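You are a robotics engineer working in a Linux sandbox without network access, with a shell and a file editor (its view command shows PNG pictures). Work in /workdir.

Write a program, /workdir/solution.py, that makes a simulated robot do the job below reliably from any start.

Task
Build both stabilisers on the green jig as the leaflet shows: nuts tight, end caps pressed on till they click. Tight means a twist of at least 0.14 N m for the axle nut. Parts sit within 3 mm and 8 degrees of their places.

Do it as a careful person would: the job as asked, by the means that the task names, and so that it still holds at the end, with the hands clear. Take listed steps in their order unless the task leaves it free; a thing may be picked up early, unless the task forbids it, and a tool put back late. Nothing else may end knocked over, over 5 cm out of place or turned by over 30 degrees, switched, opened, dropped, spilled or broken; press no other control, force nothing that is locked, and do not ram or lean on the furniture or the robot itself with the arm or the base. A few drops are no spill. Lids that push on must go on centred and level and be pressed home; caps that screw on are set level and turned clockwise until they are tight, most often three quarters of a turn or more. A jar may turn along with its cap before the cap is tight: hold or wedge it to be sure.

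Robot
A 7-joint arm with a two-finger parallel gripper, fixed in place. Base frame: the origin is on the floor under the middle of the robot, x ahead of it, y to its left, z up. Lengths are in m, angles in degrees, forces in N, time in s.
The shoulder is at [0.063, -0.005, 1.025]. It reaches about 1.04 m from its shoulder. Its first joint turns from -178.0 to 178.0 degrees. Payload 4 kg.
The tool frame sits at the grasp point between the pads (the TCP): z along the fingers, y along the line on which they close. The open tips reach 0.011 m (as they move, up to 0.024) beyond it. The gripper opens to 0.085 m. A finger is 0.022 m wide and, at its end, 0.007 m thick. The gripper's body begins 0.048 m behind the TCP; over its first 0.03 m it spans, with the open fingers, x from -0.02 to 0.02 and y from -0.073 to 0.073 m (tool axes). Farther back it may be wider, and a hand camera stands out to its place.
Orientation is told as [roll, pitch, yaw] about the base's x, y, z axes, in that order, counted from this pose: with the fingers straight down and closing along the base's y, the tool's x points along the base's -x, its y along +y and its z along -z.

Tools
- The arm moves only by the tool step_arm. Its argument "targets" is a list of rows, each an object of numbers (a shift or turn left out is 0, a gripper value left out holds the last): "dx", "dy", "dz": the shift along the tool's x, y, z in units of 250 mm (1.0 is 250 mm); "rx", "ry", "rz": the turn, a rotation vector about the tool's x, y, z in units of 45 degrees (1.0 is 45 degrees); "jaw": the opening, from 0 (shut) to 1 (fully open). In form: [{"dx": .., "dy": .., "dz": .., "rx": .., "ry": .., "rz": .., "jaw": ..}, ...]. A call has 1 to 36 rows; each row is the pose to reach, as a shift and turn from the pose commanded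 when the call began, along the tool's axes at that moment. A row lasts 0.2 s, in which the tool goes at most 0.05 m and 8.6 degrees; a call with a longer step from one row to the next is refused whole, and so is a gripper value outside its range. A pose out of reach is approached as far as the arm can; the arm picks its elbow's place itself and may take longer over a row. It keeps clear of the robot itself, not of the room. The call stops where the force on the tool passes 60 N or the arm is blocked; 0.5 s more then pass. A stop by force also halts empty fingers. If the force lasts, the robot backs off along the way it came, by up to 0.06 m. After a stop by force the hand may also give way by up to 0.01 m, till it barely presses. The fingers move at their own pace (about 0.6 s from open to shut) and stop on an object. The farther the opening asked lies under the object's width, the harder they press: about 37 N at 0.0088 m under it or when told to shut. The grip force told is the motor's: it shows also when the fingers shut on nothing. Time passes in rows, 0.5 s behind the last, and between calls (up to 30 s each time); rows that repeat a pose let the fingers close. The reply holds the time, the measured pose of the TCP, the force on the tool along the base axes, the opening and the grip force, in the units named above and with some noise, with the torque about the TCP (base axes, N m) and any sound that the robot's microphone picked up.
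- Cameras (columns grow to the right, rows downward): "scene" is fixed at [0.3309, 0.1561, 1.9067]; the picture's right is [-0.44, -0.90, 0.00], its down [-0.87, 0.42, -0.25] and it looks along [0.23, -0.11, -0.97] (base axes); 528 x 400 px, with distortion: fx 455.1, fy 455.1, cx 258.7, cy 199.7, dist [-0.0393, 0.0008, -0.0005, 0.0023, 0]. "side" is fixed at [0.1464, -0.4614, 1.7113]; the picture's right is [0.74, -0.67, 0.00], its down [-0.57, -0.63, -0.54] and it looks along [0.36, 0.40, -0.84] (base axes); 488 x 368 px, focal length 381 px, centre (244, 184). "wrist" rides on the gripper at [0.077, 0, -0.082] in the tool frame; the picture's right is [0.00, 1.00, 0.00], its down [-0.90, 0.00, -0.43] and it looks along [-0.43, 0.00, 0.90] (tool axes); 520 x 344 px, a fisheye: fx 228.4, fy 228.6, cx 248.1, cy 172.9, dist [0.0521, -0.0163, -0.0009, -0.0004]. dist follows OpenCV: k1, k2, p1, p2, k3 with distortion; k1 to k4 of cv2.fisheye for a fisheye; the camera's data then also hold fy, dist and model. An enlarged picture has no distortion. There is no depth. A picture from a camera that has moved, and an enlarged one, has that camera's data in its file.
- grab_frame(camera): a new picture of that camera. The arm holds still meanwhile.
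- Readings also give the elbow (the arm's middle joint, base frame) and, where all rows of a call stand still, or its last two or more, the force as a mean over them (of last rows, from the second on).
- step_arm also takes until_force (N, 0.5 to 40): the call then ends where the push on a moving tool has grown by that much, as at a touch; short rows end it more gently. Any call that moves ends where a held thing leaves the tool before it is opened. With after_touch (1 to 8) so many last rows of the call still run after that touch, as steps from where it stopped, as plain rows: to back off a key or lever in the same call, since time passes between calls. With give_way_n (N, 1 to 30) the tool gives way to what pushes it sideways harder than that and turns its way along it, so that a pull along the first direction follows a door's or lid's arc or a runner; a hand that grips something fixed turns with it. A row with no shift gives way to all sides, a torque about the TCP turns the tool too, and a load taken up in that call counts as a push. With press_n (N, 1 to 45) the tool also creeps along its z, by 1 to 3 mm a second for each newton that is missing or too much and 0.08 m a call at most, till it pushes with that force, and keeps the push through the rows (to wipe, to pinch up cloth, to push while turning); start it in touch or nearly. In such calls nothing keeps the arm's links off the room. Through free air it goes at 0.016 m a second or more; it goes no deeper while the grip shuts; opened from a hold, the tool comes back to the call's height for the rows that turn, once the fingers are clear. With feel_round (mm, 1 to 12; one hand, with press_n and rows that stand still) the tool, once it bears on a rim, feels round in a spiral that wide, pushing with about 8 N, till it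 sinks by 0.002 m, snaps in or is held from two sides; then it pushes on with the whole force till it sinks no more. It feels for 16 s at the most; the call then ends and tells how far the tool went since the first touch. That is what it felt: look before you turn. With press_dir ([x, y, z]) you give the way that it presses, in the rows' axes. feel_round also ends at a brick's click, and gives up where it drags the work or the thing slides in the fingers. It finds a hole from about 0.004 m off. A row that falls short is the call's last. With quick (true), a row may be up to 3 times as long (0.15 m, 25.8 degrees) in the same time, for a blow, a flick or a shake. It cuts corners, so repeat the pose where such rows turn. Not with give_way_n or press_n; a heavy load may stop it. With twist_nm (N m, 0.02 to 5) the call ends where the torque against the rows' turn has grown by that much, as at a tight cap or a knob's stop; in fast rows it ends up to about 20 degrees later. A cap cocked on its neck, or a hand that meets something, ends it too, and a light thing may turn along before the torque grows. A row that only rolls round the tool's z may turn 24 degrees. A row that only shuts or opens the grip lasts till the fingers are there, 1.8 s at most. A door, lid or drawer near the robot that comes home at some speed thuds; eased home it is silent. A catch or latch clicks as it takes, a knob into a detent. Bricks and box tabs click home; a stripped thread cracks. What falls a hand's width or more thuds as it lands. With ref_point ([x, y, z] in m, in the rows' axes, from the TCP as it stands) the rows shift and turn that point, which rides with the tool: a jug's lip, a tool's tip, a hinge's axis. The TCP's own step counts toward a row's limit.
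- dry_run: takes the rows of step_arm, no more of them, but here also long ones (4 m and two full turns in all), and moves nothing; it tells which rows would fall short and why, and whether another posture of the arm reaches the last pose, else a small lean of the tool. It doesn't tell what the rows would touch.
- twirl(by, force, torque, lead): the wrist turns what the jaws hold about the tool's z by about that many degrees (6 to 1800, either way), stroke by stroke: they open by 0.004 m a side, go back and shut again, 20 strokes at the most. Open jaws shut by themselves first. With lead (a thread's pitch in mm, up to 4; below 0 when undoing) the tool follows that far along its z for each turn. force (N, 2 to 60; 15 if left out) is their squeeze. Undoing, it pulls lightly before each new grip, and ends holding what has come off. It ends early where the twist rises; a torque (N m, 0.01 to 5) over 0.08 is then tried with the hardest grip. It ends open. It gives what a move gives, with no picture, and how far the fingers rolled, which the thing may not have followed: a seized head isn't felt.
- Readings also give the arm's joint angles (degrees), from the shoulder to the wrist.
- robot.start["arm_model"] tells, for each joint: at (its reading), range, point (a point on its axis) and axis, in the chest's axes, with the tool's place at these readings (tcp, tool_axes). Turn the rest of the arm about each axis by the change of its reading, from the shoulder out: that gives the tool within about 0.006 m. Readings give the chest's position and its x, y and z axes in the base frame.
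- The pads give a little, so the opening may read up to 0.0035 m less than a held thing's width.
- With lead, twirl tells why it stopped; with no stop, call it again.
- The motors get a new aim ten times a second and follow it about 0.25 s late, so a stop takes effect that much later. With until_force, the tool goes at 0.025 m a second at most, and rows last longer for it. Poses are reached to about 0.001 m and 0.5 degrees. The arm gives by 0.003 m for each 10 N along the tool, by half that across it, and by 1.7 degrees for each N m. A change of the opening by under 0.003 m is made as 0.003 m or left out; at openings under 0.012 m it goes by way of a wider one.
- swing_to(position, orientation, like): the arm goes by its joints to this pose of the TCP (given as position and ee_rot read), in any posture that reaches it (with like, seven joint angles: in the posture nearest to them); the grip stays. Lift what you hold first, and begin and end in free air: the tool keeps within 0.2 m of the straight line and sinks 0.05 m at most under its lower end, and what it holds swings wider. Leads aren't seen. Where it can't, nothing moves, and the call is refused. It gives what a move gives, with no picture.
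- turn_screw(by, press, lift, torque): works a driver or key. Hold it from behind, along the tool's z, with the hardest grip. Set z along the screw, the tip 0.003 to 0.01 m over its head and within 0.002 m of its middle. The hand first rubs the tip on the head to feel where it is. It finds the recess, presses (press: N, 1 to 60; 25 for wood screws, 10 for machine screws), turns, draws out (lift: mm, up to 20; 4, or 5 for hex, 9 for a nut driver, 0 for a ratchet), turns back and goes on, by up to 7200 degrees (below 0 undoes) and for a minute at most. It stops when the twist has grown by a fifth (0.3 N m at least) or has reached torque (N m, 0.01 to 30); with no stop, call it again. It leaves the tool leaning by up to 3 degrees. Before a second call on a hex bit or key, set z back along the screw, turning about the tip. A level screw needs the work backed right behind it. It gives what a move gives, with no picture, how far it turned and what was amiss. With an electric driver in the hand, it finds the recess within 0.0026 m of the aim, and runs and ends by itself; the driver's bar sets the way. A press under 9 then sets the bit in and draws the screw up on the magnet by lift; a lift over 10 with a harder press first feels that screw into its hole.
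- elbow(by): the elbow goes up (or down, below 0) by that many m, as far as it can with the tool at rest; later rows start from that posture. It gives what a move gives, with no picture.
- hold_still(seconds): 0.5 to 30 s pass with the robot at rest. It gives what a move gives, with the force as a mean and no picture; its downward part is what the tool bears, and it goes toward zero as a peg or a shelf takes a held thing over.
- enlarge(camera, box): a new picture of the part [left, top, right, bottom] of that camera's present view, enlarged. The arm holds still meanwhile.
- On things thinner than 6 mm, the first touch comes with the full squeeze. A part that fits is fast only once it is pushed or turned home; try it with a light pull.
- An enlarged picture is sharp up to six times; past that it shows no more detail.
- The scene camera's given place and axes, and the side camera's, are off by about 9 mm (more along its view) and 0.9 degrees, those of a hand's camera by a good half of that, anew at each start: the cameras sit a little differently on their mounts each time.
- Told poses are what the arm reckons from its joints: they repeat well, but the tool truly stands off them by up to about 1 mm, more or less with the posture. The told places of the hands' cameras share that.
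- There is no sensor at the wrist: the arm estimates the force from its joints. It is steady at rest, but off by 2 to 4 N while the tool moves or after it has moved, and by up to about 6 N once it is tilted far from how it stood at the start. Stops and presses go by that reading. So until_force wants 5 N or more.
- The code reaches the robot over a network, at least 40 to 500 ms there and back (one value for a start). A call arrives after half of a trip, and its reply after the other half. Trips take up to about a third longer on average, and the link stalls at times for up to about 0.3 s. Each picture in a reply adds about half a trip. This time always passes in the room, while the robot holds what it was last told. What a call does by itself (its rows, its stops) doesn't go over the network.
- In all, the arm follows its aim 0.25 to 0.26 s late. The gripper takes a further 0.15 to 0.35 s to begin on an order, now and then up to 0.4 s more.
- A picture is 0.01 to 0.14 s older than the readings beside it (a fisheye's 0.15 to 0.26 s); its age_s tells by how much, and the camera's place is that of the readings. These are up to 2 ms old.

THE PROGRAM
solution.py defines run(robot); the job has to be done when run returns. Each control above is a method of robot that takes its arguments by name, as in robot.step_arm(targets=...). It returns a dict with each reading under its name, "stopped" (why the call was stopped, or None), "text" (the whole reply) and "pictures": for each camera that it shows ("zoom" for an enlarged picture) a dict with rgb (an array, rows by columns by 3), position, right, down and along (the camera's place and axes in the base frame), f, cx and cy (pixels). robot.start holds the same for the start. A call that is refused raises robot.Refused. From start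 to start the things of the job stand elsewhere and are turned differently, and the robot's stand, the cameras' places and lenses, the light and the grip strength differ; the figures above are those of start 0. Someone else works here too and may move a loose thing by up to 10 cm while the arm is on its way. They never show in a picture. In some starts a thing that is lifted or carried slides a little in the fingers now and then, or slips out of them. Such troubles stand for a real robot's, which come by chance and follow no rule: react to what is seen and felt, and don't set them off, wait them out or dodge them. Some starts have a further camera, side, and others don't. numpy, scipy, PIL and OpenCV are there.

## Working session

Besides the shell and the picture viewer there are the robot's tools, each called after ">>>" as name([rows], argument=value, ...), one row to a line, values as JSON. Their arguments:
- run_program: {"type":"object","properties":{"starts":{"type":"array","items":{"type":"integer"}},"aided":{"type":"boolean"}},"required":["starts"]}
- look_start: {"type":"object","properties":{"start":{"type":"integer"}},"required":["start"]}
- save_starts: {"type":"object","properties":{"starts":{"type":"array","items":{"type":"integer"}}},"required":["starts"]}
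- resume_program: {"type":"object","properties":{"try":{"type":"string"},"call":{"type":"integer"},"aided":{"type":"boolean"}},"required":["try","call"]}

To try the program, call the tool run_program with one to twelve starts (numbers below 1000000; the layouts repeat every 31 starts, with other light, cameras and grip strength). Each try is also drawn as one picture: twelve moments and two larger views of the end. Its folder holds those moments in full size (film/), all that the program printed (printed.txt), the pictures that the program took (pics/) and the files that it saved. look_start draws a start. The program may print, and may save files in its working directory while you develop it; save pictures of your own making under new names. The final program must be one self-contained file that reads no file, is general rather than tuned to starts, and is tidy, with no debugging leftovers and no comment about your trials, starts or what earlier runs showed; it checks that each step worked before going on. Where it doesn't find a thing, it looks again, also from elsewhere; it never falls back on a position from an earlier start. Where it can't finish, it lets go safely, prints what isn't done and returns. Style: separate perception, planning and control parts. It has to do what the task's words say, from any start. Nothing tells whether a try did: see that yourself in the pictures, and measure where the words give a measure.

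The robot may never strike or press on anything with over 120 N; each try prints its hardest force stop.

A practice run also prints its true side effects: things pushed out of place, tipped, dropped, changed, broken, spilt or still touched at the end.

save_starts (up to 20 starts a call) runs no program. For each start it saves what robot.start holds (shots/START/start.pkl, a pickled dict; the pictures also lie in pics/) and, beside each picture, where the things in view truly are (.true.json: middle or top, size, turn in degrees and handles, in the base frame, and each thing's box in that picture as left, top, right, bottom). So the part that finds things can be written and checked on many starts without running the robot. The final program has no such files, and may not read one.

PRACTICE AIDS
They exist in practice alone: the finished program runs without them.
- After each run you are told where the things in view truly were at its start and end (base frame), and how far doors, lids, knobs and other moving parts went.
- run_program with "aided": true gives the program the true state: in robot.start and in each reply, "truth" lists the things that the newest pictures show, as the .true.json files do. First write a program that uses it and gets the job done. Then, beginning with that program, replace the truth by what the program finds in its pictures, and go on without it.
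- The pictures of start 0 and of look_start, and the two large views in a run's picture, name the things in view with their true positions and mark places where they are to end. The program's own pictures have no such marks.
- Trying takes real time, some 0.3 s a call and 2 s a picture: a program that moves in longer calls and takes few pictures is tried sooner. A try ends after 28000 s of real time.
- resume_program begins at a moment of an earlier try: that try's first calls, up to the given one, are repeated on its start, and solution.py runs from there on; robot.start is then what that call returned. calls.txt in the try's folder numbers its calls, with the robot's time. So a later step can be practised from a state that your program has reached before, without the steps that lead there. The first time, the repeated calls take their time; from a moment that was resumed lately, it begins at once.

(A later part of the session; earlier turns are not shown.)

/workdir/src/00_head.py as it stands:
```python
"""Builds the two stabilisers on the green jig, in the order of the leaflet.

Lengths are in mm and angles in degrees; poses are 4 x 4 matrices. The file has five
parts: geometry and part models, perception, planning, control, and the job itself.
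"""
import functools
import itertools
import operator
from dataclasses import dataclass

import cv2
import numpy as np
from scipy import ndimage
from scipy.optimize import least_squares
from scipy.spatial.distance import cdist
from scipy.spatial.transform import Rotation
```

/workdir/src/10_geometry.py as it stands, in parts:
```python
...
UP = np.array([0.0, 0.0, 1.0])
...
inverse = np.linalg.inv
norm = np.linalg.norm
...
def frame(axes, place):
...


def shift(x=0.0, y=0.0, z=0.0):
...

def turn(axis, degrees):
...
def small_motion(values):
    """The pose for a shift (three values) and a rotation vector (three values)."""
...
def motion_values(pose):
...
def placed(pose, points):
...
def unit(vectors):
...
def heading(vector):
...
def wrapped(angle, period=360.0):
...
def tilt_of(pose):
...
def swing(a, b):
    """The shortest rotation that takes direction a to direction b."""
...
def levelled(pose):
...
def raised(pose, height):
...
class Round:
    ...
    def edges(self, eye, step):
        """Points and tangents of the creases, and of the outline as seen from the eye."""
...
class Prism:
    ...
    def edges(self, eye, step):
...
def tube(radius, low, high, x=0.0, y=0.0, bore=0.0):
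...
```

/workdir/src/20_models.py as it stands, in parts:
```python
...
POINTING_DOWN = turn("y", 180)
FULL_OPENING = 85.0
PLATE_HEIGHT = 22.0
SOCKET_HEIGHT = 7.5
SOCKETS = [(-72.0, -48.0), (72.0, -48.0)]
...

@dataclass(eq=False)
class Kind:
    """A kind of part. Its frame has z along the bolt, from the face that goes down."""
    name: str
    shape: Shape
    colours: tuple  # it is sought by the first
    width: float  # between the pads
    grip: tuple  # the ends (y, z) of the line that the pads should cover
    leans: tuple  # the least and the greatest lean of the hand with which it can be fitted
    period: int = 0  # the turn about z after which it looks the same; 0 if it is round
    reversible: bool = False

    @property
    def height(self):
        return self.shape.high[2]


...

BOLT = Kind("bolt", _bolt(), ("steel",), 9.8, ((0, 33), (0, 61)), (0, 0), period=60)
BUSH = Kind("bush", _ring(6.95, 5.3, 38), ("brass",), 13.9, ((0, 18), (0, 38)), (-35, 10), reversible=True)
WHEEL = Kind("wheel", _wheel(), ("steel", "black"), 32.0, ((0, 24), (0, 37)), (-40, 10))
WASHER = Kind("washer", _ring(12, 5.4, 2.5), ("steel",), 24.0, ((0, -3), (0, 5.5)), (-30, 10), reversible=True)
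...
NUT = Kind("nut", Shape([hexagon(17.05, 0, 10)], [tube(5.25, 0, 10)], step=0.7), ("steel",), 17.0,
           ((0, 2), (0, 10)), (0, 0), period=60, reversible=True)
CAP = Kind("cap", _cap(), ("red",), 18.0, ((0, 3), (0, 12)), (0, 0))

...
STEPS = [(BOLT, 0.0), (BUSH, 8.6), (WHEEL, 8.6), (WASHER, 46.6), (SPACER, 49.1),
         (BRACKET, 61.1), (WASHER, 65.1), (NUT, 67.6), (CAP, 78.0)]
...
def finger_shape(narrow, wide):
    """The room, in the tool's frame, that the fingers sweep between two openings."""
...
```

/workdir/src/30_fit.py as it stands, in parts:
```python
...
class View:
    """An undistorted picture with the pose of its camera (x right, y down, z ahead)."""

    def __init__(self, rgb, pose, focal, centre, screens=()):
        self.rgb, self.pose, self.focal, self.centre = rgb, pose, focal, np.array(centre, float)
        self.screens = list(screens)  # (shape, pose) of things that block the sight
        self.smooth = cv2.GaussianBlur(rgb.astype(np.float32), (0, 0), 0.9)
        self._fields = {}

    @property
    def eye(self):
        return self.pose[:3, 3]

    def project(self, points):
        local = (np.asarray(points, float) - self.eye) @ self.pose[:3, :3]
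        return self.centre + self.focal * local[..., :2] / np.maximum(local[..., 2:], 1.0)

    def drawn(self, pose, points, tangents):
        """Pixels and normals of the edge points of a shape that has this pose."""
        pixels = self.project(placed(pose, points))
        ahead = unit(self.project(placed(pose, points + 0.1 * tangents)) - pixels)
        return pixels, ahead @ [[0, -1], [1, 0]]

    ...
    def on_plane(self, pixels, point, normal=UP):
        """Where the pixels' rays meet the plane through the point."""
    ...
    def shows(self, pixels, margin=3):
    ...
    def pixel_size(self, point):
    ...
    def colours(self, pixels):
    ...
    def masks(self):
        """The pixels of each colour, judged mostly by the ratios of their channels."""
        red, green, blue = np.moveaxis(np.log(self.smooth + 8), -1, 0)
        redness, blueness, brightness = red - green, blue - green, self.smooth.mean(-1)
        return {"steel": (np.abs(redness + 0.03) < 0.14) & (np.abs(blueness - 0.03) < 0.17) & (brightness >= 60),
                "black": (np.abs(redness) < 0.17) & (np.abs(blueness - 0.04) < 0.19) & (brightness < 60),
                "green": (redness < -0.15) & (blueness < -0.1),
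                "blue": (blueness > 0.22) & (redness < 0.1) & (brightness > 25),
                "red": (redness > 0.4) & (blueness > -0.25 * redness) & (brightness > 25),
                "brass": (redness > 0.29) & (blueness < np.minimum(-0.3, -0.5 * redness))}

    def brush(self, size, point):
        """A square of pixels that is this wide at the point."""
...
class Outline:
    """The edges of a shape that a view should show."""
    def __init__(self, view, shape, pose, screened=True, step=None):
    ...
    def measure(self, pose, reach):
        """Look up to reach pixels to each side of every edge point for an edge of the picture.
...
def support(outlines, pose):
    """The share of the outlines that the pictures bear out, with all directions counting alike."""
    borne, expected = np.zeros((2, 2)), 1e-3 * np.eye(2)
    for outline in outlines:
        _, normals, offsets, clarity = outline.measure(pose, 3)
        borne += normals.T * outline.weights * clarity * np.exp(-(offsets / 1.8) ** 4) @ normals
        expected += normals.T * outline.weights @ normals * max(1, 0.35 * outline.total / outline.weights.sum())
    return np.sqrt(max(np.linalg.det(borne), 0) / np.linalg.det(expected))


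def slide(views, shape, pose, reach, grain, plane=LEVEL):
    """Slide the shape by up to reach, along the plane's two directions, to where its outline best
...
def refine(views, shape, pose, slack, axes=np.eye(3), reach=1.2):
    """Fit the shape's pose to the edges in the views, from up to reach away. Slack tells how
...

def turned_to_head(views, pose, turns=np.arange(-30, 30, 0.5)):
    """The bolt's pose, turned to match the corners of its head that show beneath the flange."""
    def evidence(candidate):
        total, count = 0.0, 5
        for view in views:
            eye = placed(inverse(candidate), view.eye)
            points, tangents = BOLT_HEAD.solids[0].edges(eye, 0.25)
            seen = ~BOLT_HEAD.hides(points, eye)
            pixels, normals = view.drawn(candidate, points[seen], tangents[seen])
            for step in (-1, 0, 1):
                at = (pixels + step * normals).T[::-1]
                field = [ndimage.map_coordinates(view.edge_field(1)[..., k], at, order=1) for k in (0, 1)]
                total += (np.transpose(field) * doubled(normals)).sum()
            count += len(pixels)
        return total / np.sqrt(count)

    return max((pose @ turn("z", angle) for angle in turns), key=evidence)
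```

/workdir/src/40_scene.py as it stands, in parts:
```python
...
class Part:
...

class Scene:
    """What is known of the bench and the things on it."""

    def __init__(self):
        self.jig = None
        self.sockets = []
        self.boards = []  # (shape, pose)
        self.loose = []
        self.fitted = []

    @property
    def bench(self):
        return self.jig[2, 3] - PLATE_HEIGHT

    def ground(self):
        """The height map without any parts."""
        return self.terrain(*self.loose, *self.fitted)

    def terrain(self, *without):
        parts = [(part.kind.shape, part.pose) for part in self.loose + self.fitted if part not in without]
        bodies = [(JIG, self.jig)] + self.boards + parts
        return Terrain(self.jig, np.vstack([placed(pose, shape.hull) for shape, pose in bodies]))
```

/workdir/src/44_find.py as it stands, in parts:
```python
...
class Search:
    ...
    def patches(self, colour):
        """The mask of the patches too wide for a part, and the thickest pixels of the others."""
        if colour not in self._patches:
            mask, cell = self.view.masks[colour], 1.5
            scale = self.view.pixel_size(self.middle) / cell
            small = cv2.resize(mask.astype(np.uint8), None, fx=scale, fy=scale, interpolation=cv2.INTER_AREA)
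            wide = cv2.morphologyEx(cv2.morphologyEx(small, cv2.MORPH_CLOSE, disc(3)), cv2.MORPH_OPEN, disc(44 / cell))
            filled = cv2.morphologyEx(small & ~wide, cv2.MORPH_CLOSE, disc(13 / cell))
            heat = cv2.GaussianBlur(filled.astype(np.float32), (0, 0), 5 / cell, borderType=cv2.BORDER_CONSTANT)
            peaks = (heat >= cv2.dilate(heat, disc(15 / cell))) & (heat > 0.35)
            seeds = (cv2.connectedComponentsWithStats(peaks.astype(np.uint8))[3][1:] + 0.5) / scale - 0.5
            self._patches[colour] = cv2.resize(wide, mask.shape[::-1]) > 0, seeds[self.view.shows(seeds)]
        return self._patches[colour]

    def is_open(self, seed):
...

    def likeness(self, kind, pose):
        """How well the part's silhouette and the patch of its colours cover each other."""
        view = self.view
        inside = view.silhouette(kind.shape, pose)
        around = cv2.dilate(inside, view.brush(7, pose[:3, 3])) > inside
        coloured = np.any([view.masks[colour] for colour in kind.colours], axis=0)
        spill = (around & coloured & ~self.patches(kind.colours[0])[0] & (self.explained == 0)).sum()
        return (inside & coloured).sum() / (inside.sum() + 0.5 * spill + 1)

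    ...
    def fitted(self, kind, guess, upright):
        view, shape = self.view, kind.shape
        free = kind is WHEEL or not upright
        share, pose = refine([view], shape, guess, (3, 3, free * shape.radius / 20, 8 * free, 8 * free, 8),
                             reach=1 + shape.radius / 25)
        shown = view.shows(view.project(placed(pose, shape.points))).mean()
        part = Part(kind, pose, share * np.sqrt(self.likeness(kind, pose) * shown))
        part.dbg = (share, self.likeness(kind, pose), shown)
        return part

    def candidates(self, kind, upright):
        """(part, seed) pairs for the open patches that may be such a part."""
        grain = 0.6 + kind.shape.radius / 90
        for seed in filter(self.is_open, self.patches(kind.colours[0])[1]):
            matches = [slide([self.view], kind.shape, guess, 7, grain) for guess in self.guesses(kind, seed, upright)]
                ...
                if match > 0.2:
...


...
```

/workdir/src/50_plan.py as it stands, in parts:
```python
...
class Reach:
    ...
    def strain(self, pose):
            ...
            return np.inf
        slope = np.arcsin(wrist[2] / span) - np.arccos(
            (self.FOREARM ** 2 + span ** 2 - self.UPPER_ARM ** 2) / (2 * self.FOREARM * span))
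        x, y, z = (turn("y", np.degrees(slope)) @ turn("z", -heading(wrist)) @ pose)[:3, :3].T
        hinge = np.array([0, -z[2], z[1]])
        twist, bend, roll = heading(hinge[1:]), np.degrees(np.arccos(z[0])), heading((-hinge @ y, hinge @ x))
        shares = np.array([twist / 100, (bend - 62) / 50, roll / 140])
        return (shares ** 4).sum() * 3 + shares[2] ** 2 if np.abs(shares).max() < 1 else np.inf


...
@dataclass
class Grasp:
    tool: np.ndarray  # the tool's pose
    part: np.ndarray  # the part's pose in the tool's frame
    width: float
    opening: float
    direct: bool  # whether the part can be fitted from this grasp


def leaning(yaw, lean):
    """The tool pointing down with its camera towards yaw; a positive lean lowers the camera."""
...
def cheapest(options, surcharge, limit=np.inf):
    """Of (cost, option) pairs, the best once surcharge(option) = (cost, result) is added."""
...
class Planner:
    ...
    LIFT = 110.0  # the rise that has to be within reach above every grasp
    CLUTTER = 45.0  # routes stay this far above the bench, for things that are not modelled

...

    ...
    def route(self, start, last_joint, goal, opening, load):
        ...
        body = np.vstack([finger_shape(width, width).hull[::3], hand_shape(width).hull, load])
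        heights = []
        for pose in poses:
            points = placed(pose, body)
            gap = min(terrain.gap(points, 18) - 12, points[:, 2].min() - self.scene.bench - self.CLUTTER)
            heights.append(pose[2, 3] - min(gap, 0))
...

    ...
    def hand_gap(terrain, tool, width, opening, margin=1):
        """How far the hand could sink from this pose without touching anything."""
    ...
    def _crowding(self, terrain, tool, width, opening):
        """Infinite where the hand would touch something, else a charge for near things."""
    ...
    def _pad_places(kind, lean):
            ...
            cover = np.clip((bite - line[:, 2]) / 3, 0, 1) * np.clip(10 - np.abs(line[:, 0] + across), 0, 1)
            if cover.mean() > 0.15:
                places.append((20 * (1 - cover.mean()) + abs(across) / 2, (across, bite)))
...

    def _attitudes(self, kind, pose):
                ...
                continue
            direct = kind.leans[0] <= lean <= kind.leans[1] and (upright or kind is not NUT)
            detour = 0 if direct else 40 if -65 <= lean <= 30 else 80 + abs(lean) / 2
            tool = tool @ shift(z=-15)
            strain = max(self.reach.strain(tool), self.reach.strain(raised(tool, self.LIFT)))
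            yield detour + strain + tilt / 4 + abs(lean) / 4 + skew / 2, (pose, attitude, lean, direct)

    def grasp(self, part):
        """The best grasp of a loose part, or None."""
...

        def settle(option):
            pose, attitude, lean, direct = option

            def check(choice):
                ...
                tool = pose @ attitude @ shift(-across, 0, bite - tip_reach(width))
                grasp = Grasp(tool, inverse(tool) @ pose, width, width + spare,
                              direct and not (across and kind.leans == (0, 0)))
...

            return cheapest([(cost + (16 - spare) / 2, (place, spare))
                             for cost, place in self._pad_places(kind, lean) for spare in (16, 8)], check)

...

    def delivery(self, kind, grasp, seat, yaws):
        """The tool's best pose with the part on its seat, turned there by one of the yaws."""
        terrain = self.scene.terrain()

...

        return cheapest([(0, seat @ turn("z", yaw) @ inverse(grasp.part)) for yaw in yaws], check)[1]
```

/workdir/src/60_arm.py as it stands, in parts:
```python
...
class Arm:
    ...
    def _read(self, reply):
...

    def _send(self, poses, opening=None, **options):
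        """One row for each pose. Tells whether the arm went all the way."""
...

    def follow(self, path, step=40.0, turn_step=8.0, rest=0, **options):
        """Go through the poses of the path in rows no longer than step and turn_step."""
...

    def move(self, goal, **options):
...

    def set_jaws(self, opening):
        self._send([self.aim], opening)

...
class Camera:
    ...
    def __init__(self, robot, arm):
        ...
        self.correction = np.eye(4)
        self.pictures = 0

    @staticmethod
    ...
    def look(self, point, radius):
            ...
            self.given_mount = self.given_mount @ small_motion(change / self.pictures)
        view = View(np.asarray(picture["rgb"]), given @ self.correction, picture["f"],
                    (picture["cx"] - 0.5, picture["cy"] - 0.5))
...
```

View /workdir/tmp/a.png

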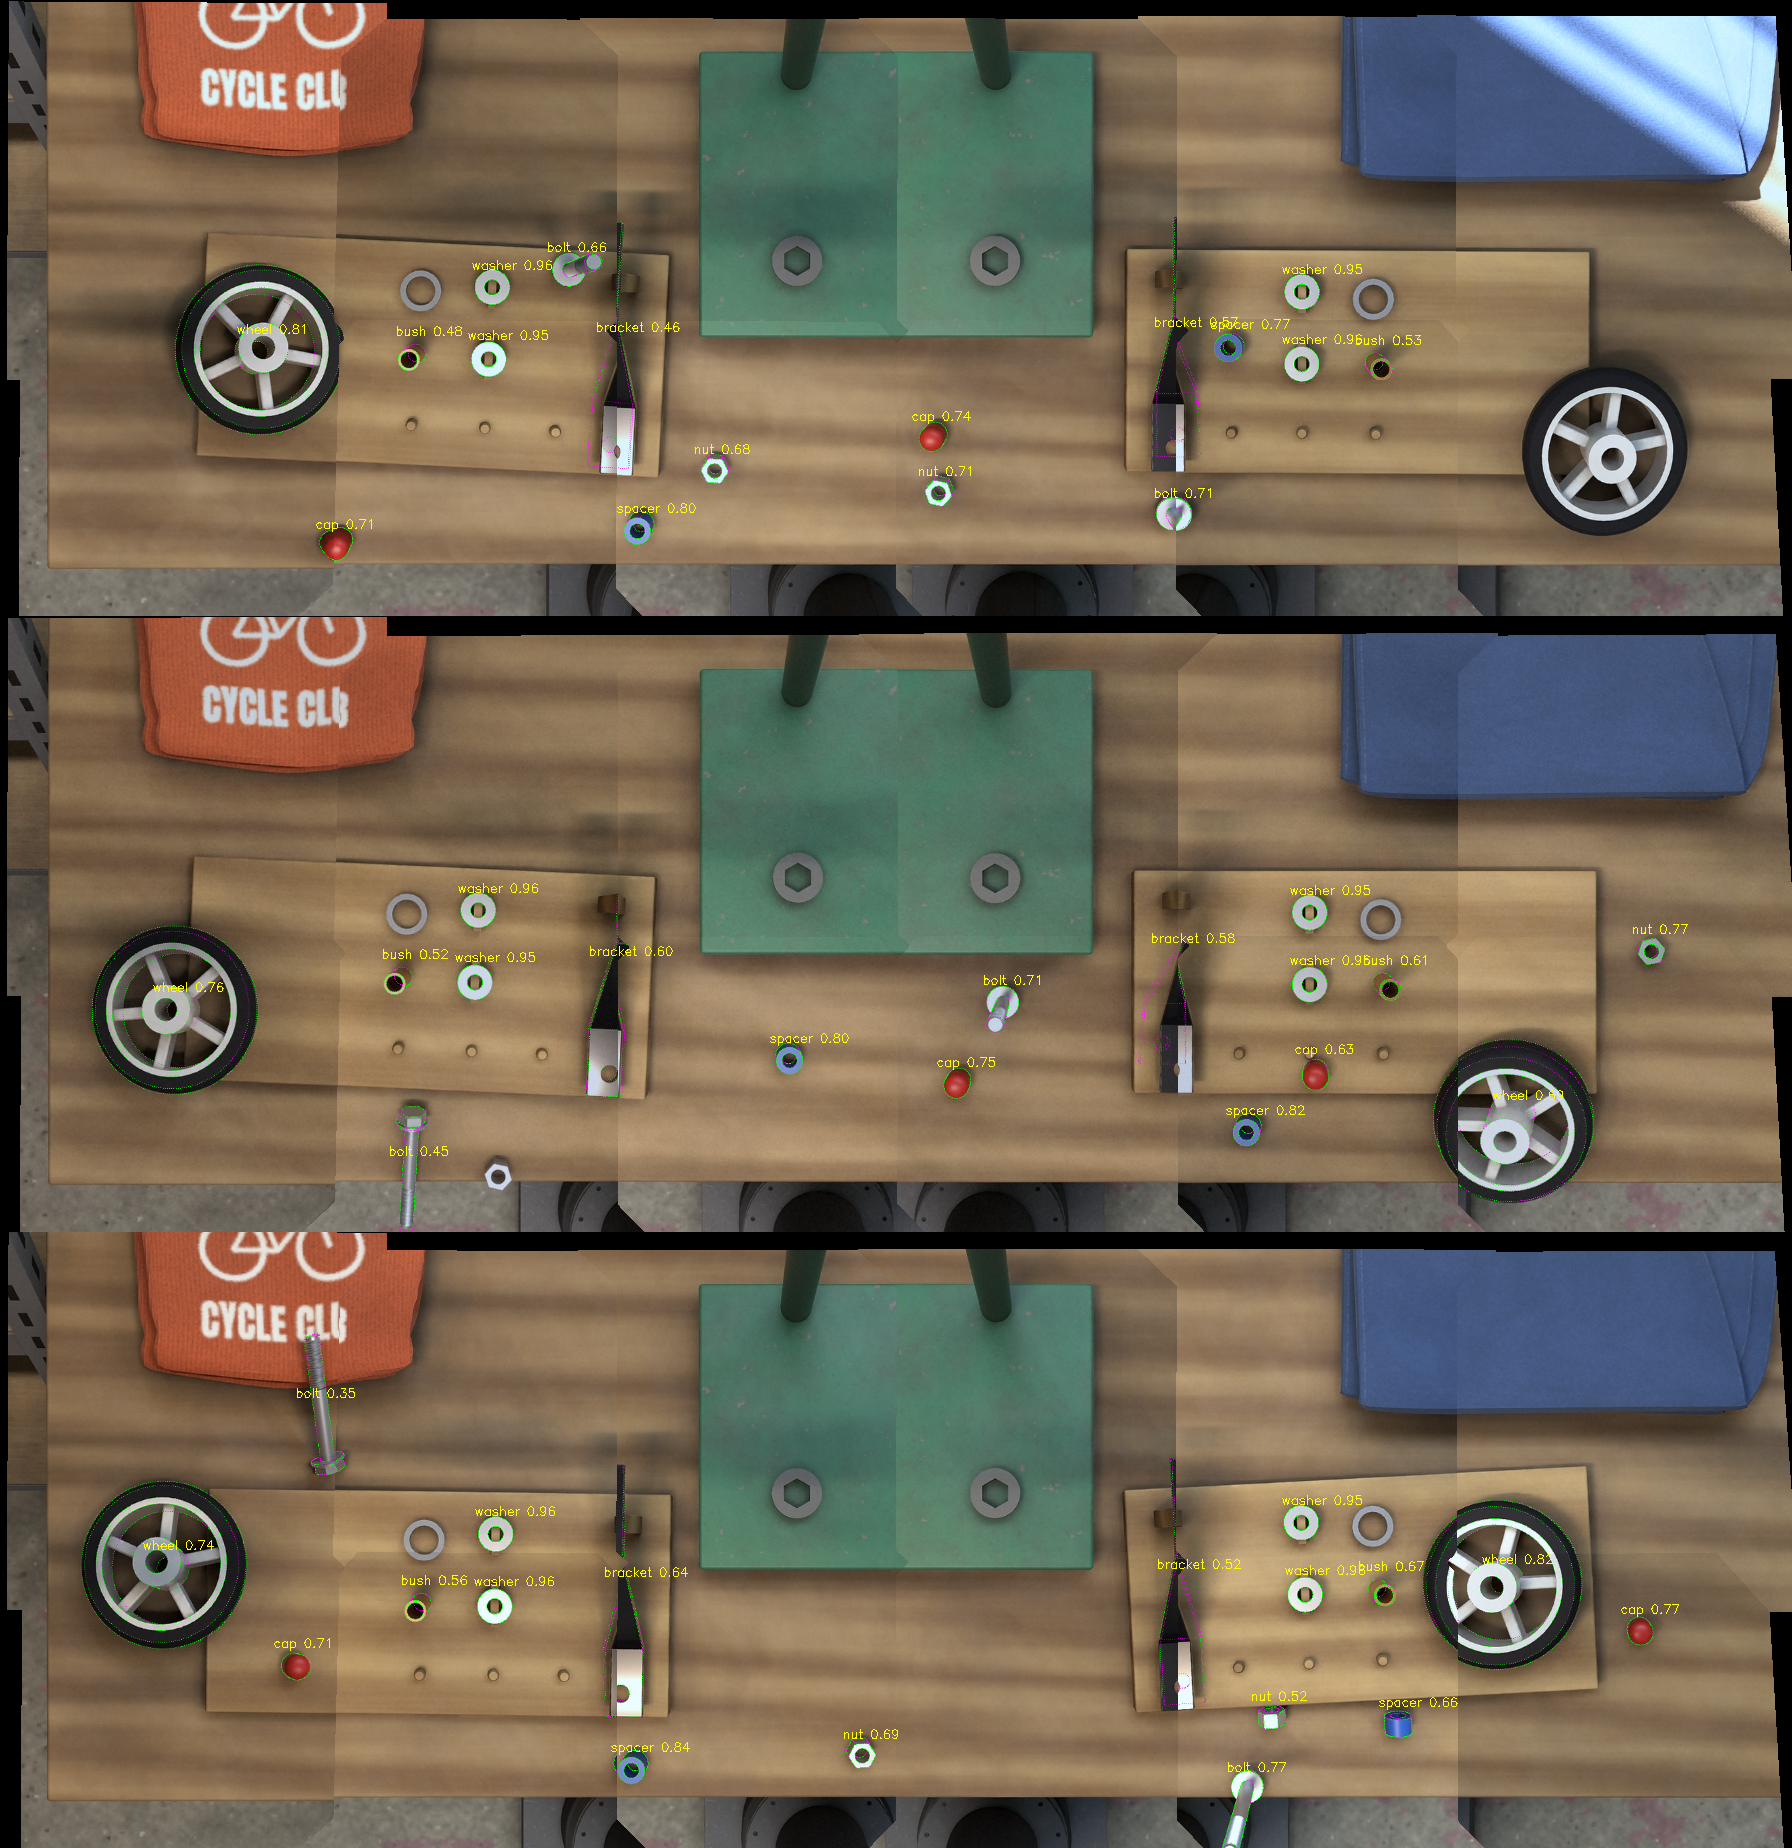

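```bash
cd /workdir && python - <<'E'
p='/workdir/src/30_fit.py'; s=open(p).read()
s=s.replace('''        return {"steel": (np.abs(redness + 0.03) < 0.14) & (np.abs(blueness - 0.03) < 0.17) & (brightness >= 60),
''','''        grey = (np.abs(redness + 0.03) < 0.14) & (np.abs(blueness - 0.03) < 0.17)
        return {"steel": grey & (brightness >= 60), "white": grey & (brightness >= 145),
                "wood": (np.abs(redness - 0.2) < 0.13) & (np.abs(blueness + 0.35) < 0.22),
''')
open(p,'w').write(s)
p='/workdir/src/20_models.py'; s=open(p).read()
s=s.replace("    colours: tuple  # it is sought by the first\n","    colours: tuple\n").replace('("steel",)','STEEL').replace('("steel", "black")','STEEL + ("black",)')
s=s.replace('BOLT = Kind(','STEEL = ("steel", "white")\nBOLT = Kind(')
s=s.replace('((0, 2), (0, 10)), (0, 0), period=60','((0, 2), (0, 10)), (-30, 10), period=60').replace('((0, 3), (0, 12)), (0, 0))','((0, 3), (0, 12)), (-20, 10))')
open(p,'w').write(s)
p='/workdir/src/44_find.py'; s=open(p).read()
s=s.replace("(heat > 0.35)","(heat > 0.3)")
s=s.replace('''    def likeness(self''','''    def seeds(self, kind):
        seeds = []
        for colour in STEEL if kind.colours[0] in STEEL else kind.colours[:1]:
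            seeds += [seed for seed in self.patches(colour)[1] if self.is_open(seed) and
                      all(norm(seed - other) * self.view.pixel_size(self.middle) > 3 for other in seeds)]
        return seeds

    def likeness(self''')
s=s.replace("for seed in filter(self.is_open, self.patches(kind.colours[0])[1]):","for seed in self.seeds(kind):")
s=s.replace('''        free = kind is WHEEL or not upright
        share, pose = refine([view], shape, guess, (3, 3, free * shape.radius / 20, 8 * free, 8 * free, 8),
                             reach=1 + shape.radius / 25)
''','''        tilt = 8 * (kind is WHEEL or not upright)
        share, pose = refine([view], shape, guess, (3, 3, shape.radius / 25, tilt, tilt, 8), reach=1 + shape.radius / 25)
''')
s+='''

def pinpoint(views, part, heights=np.arange(-24, 43, 3)):
    """The part fitted afresh to views from several sides, scored by the view that agrees least."""
    kind, shape = part.kind, part.kind.shape
    grain = 0.5 + shape.radius / 80
    pose = max((slide(views, shape, raised(part.pose, z), 7 + 0.4 * abs(z), grain) for z in heights), key=first)[1]
    pose = refine(views, shape, pose, (3, 3, 3, 8, 8, 8), reach=3 * grain)[1]
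    upright = np.radians(tilt_of(pose)) * shape.radius < 1.1
    if kind is BOLT:
        pose = turned_to_head(views, pose)
    slack = (2, 2, 2, 0, 0, 4) if upright else (2, 2, 2, 4, 4, 4)
    pose = refine(views, shape, levelled(pose) if upright else pose, slack, reach=1.5 * grain)[1]
    return Part(kind, pose, min(support([Outline(view, shape, pose)], pose) for view in views))


def find_held(views, kind, expected):
    """The part in the fingers, where it may have slid or swivelled from its expected pose."""
    shape, tool = kind.shape, views[0].tool
    pads = frame(tool[:3, :3], placed(expected, (0, *np.mean(kind.grip, axis=0))))
    step, grain = min(150 / shape.radius, 8), 0.5 + shape.radius / 80
    swivels = np.arange(-(40 // step), 40 // step + 1) * step
    guesses = [pads @ turn("y", swivel) @ inverse(pads) @ expected @ turn("z", spin)
               for swivel in swivels for spin in ((0, 30) if kind is NUT else (0,))]
    moved = [slide(views, shape, guess, min(shape.radius, 30), grain, tool[:3, [0, 2]].T) for guess in guesses]
    fits = [Part(kind, *refine(views, shape, guess, (2, 0.5, 2, 0.5, 3, 0.5), tool[:3, :3], 2 * grain)[::-1])
            for guess in [expected] + [pose for _, pose in sorted(moved, key=first)[-2:]]]
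    fits[0].dbg = [f.score for f in fits]
    return max(fits, key=lambda fit: fit.score + 0.06 * (fit is fits[0]))


def find_on_bolt(view, kind, seat):
    """The part as it best fits the view anywhere on the bolt, from its seat up."""
    spins = range(0, 60, 10) if kind is NUT else (0,)
    grain = 0.4 + kind.shape.radius / 100
    pose = max((slide([view], kind.shape, raised(seat, z) @ turn("z", spin), 1, grain)
                for z in np.arange(-1, 30, 1.5 * grain) for spin in spins), key=first)[1]
    return Part(kind, *refine([view], kind.shape, pose, (0.3, 0.3, 2, 2, 2, 4))[::-1])


def bare_spots(views, jig, radius=45):
    """Places near the jig with nothing but wood all round them."""
    grid = itertools.product(range(-480, 481, 20), range(-240, 101, 20), [-PLATE_HEIGHT])
    spots = placed(jig, list(grid))
    bare = np.zeros(len(spots), bool)
    for view in views:
        size = len(view.brush(2 * radius, view.on_plane(view.centre, spots[0])))
        share, pixels = cv2.blur(view.masks["wood"].astype(np.float32), (size, size)), view.project(spots)
        shown = view.shows(pixels, size / 3)
        bare[shown] |= share[tuple(pixels[shown].astype(int).T[::-1])] > 0.85
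    return spots[bare]
'''
open(p,'w').write(s)

p='/workdir/src/30_fit.py'; s=open(p).read()
s=s.replace('''    for outline in outlines:
        _, normals, offsets, clarity = outline.measure(pose, 3)''','''    for outline in (outline for outline in outlines if len(outline.points)):
        _, normals, offsets, clarity = outline.measure(pose, 3)''')
s=s.replace("turns=np.arange(-30, 30, 0.5)","turns=range(-30, 30)")
s=s.replace("def __init__(self, rgb, pose, focal, centre, screens=()):","def __init__(self, rgb, pose, focal, centre, tool=None, screens=()):").replace("        self.screens = list(screens)","        self.tool = tool\n        self.screens = list(screens)")
open(p,'w').write(s)

p='/workdir/src/40_scene.py'; s=open(p).read()
s=s.replace('''class Scene:''','''@dataclass
class Station:
    """One of the jig's two places."""
    name: str
    socket: np.ndarray
    tip: np.ndarray  # the top of its bolt


class Scene:''').replace("self.sockets = []","self.stations = []").replace("        self.loose = []\n","        self.spots = []  # where a part might be set down\n        self.loose = []\n")
s=s.replace('''    def ground(self):''','''    def missing(self):
        """How many parts of each kind are not accounted for."""
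        return Counter(kind for kind, _ in STEPS * len(SOCKETS)) - Counter(part.kind for part in self.loose + self.fitted)

    def ground(self):''')
open(p,'w').write(s)
p='/workdir/src/00_head.py'; s=open(p).read()
s=s.replace("from dataclasses","from collections import Counter\nfrom dataclasses")
open(p,'w').write(s)

p='/workdir/src/42_calibrate.py'; s=open(p).read()
s+='''

def white_balance(sightings):
    """Gains for the three channels that turn the sockets' tops a middle grey."""
    marks = tube(13.5, SOCKET_HEIGHT - 0.1, SOCKET_HEIGHT).edges(1e4 * UP, 3)[0]
    greys = [view.colours(view.project(placed(pose, marks))[None])[0] for view, _, pose in sightings]
    return 115 / np.median(np.vstack(greys), axis=0)
'''
open(p,'w').write(s)

p='/workdir/src/50_plan.py'; s=open(p).read()
s=s.replace('''        slope = np.arcsin(wrist[2] / span) - np.arccos(
            (self.FOREARM ** 2 + span ** 2 - self.UPPER_ARM ** 2) / (2 * self.FOREARM * span))
        x, y, z = (turn("y", np.degrees(slope)) @''','''        elevation, excess = np.arcsin(wrist[2] / span), self.UPPER_ARM ** 2 - self.FOREARM ** 2
        upper_slope = np.degrees(elevation + np.arccos((span ** 2 + excess) / (2 * self.UPPER_ARM * span)))
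        fore_slope = np.degrees(elevation - np.arccos((span ** 2 - excess) / (2 * self.FOREARM * span)))
        x, y, z = (turn("y", fore_slope) @''').replace("roll / 140])","roll / 140, max(upper_slope - 60, 0) / 22])")
s=s.replace('''class Grasp:
''','''class Grasp:
    kind: Kind
''').replace('''    direct: bool  # whether the part can be fitted from this grasp
''','''
    @property
    def lean(self):
        """The lean that the hand has when the part stands upright."""
        return heading(-self.part[[2, 0], 2])
''')
s=s.replace("    CLUTTER = 45.0  # routes","    CLUTTER = 100.0  # long routes")
s=s.replace('''        heights = []
        for pose in poses:
            points = placed(pose, body)
            gap = min(terrain.gap(points, 18) - 12, points[:, 2].min() - self.scene.bench - self.CLUTTER)''','''        floor = self.scene.bench + self.CLUTTER * min(norm((goal - start)[:2, 3]) / 100, 1)
        heights = []
        for pose in poses:
            points = placed(pose, body)
            gap = min(terrain.gap(points, 18) - 25, points[:, 2].min() - floor)''')
s=s.replace('''            if cover.mean() > 0.15:''','''            lowest = placed(leaning(90, lean), [(-across - 11, 0, bite), (-across + 11, 0, bite)])[:, 2].min()
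            if cover.mean() > 0.15 and (kind is not WHEEL or lowest > half[1] - 0.5):''')
s=s.replace('''            direct = kind.leans[0] <= lean <= kind.leans[1] and (upright or kind is not NUT)
            detour = 0 if direct else 40 if -65 <= lean <= 30 else 80 + abs(lean) / 2''','''            surplus = max(-55 - lean, lean - 35, 0)  # what the hand cannot make up for by leaning over the bench
            detour = 0 if kind.leans[0] <= lean <= kind.leans[1] else 40 + 1.5 * surplus''')
s=s.replace("(pose, attitude, lean, direct)","(pose, attitude, lean)").replace("pose, attitude, lean, direct = option","pose, attitude, lean = option")
a=s.index("                grasp = Grasp(tool"); b=s.index("            return cheapest([(cost + (16")
s=s[:a]+'''                grasp = Grasp(kind, tool, inverse(tool) @ pose, width, width + spare)
                return self._crowding(terrain, tool, width, grasp.opening), grasp

'''+s[b:]
s=s.replace("def delivery(self, kind, grasp, seat, yaws):","def delivery(self, grasp, seat):").replace('''with the part on its seat, turned there by one of the yaws."""''','''with the part on its seat, or None."""''')
s=s.replace('''        return cheapest([(0, seat @''','''        yaws = range(0, 360, grasp.kind.period or 10)
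        return cheapest([(0, seat @''')
s+='''
    def set_down(self, grasp):
        """The tool's pose for leaving the part on a free spot, upright if the hand can lean that
        far and else on its side, and the pose in which it will come to rest; or None."""
        kind, terrain = grasp.kind, self.scene.terrain()
        room = int(norm(kind.shape.high[:2] - kind.shape.middle[:2])) + 14
        around = room * np.array(list(itertools.product((-1, 0, 1), (-1, 0, 1), (0,))))
        spots = [(*spot[:2], top) for spot, top in zip(self.scene.spots, terrain.heights(self.scene.spots, room))
                 if top - terrain.heights(spot + around, 0).min() < 1]
        spots.sort(key=lambda spot: norm(placed(inverse(self.scene.jig), spot)))
        tolerance = 0.4 * heading((kind.height, kind.width))
        options = []
        for lean in [np.clip(grasp.lean, -65, 40), *range(-65, 41, 5)]:
            tilt = abs(wrapped(grasp.lean - lean))
            if tolerance < tilt < 75 or tilt > 115:
                continue
            for (rank, spot), yaw in itertools.product(enumerate(spots[:60:3]), range(0, 360, 20)):
                tool = leaning(yaw, lean)
                points = placed(tool @ grasp.part, kind.shape.hull[::5])
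                tool = shift(*spot) @ shift(*-points.mean(0)[:2], -points[:, 2].min()) @ tool
                strain = max(self.reach.strain(tool), self.reach.strain(raised(tool, self.LIFT)))
                options.append((strain + rank / 4 + (tilt / 2 if tilt < 75 else 60 + abs(tilt - 88)), tool))

        def check(tool):
            fall = max(1 - self.hand_gap(terrain, tool, grasp.width, grasp.width + 14, margin=4), 0)
            pose, middle = tool @ grasp.part, kind.shape.middle
            axis = UP if tilt_of(pose) < 60 else unit(pose[:3, 2] * (1, 1, 0))
            rest = frame(swing(pose[:3, 2], axis) @ pose[:3, :3], placed(pose, middle)) @ shift(*-middle)
            if fall > 10 or fall + 0.01 >= check.best or self.grasp(Part(kind, rest)) is None:
                return np.inf, None
            check.best = fall
            return fall, (raised(tool, fall), rest)

        check.best = np.inf
        return cheapest(options, check)[1]
'''
open(p,'w').write(s)

p='/workdir/src/60_arm.py'; s=open(p).read()
a=s.index("    def _send"); b=s.index("    def follow")
s=s[:a]+'''    def _send(self, poses, opening=None, touching=False, **options):
        """One row for each pose. Tells whether the arm went all the way. Rows count from the pose
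        last commanded, which is not told: the aim stands for it and is corrected in free air."""
        for start in range(0, len(poses), 36):
            rows = []
            for pose in poses[start:start + 36]:
                values = motion_values(inverse(self.aim) @ pose) / [250, 250, 250, 45, 45, 45]
                rows.append(dict(zip(("dx", "dy", "dz", "rx", "ry", "rz"), values.tolist())))
                if opening is not None:
                    rows[-1]["jaw"] = float(np.clip(opening / FULL_OPENING, 0, 1))
            self._read(self.robot.step_arm(targets=rows, **options))
            error = motion_values(inverse(pose) @ self.pose)
            trust = 1 if self.stopped else 0 if touching else 1 if norm(error) > 1.3 else 0.5
            self.aim = pose @ small_motion(trust * error)
            if self.stopped or norm(error) > 8:
                return False
        return True

    def _call(self, control, **arguments):
        """Use one of the robot's controls that chooses by itself where the tool ends."""
        self._read(control(**arguments))
        self.aim = self.pose

'''+s[b:]
a=s.index("    def set_jaws"); b=s.index("    def settle")
s=s[:a]+'''    def ease(self, goal, **options):
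        """Go to the goal slowly, and stop at a touch."""
        return self.move(goal, until_force=8, **options)

    def set_jaws(self, opening):
        self._send([self.aim], opening, touching=True)

    def wiggle(self, pivot, radius, twist):
        """Go twice round a small circle, twisting to and fro about the pivot."""
        start = self.aim
        self._send([shift(*pivot) @ shift(radius * np.cos(phase), radius * np.sin(phase))
                    @ turn("z", twist * np.sin(1.5 * phase)) @ shift(*-pivot) @ start
                    for phase in np.linspace(0, 4 * np.pi, 20)] + [start] * 2, touching=True)

    def press(self, force):
        self._call(self.robot.step_arm, targets=[{"dz": 0.0}] * 12, press_n=force)

    def twirl(self, lead, torque):
        self._call(self.robot.twirl, by=1800, lead=lead, torque=torque)

    def raise_elbow(self):
        self._call(self.robot.elbow, by=0.3)

    def swing_to(self, pose, like):
        angles = Rotation.from_matrix((pose @ inverse(POINTING_DOWN))[:3, :3]).as_euler("xyz", degrees=True)
        self._call(self.robot.swing_to, position=(pose[:3, 3] / 1000).tolist(), orientation=angles.tolist(),
                   like=[float(angle) for angle in like])

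'''+s[b:]
s=s.replace("        self.pictures = 0\n","        self.gains = np.ones(3, np.float32)\n        self.pictures = 0\n")
a=s.index("        view = View(np.asarray")
s=s[:a]+'''        tool, opening = given @ inverse(self.given_mount), int(round(self.arm.opening))
        return View(np.asarray(picture["rgb"]) * self.gains, given @ self.correction, picture["f"],
                    (picture["cx"] - 0.5, picture["cy"] - 0.5), tool, [(finger_shape(opening, opening), tool)])
'''
open(p,'w').write(s)
E
sh tools/lg.sh 010_start3 | grep -n -E "twirl|cap press|nut touch|cap touch" | cut -c1-700
```

```text
102:[549] nut touch 83.15 t: 431.3 | wrist_force: [1.1, 0.6, -0.5] | moment: [-0.24, 0.39, 0.0] | grip_width: 0.01 | finger_force: 27.5 
104:[712] twirl 78.71 t: 494.5 | wrist_force: [1.0, 1.6, -2.2] | moment: [-0.48, 0.34, 0.2] | grip_width: 0.02 | finger_force: 0.1 | fingers rolled: 910.0 | strokes: 6
105:[884] twirl 76.20 t: 566.6 | wrist_force: [0.0, -0.3, -0.3] | moment: [0.06, 0.11, -0.06] | grip_width: 0.02 | finger_force: 0.1 | fingers rolled: 890.0 | strokes: 6
106:[976] twirl 74.41 t: 630.7 | wrist_force: [0.7, -0.2, 0.6] | moment: [-0.19, 0.37, 0.06] | grip_width: 0.02 | finger_force: 0.0 | fingers rolled: 579.0 | strokes: 6 | stopped: the twist at the wrist rose to the torque asked for
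107:[994] twirl 74.71 t: 643.3 | wrist_force: [-1.0, 0.3, -1.7] | moment: [-0.4, -0.1, -0.13] | grip_width: 0.02 | finger_force: 0.0 | fingers rolled: 2.0 | strokes: 2 | stopped: the twist at the wrist rose to the torque asked for
116:[1028] cap touch 81.46 t: 673.2 | wrist_force: [-0.1, -0.6, 0.4] | moment: [0.04, 0.13, 0.24] | grip_width: 0.01 | finger_force: 27.4 | stopped in row 15: the force on the tool changed by as much as was asked
117:[1034] cap press 76.17 t: 675.9 | wrist_force: [-4.3, -7.6, 29.5] | moment: [-0.34, 0.26, 0.08] | grip_width: 0.01 | finger_force: 27.9 | heard: snap
```

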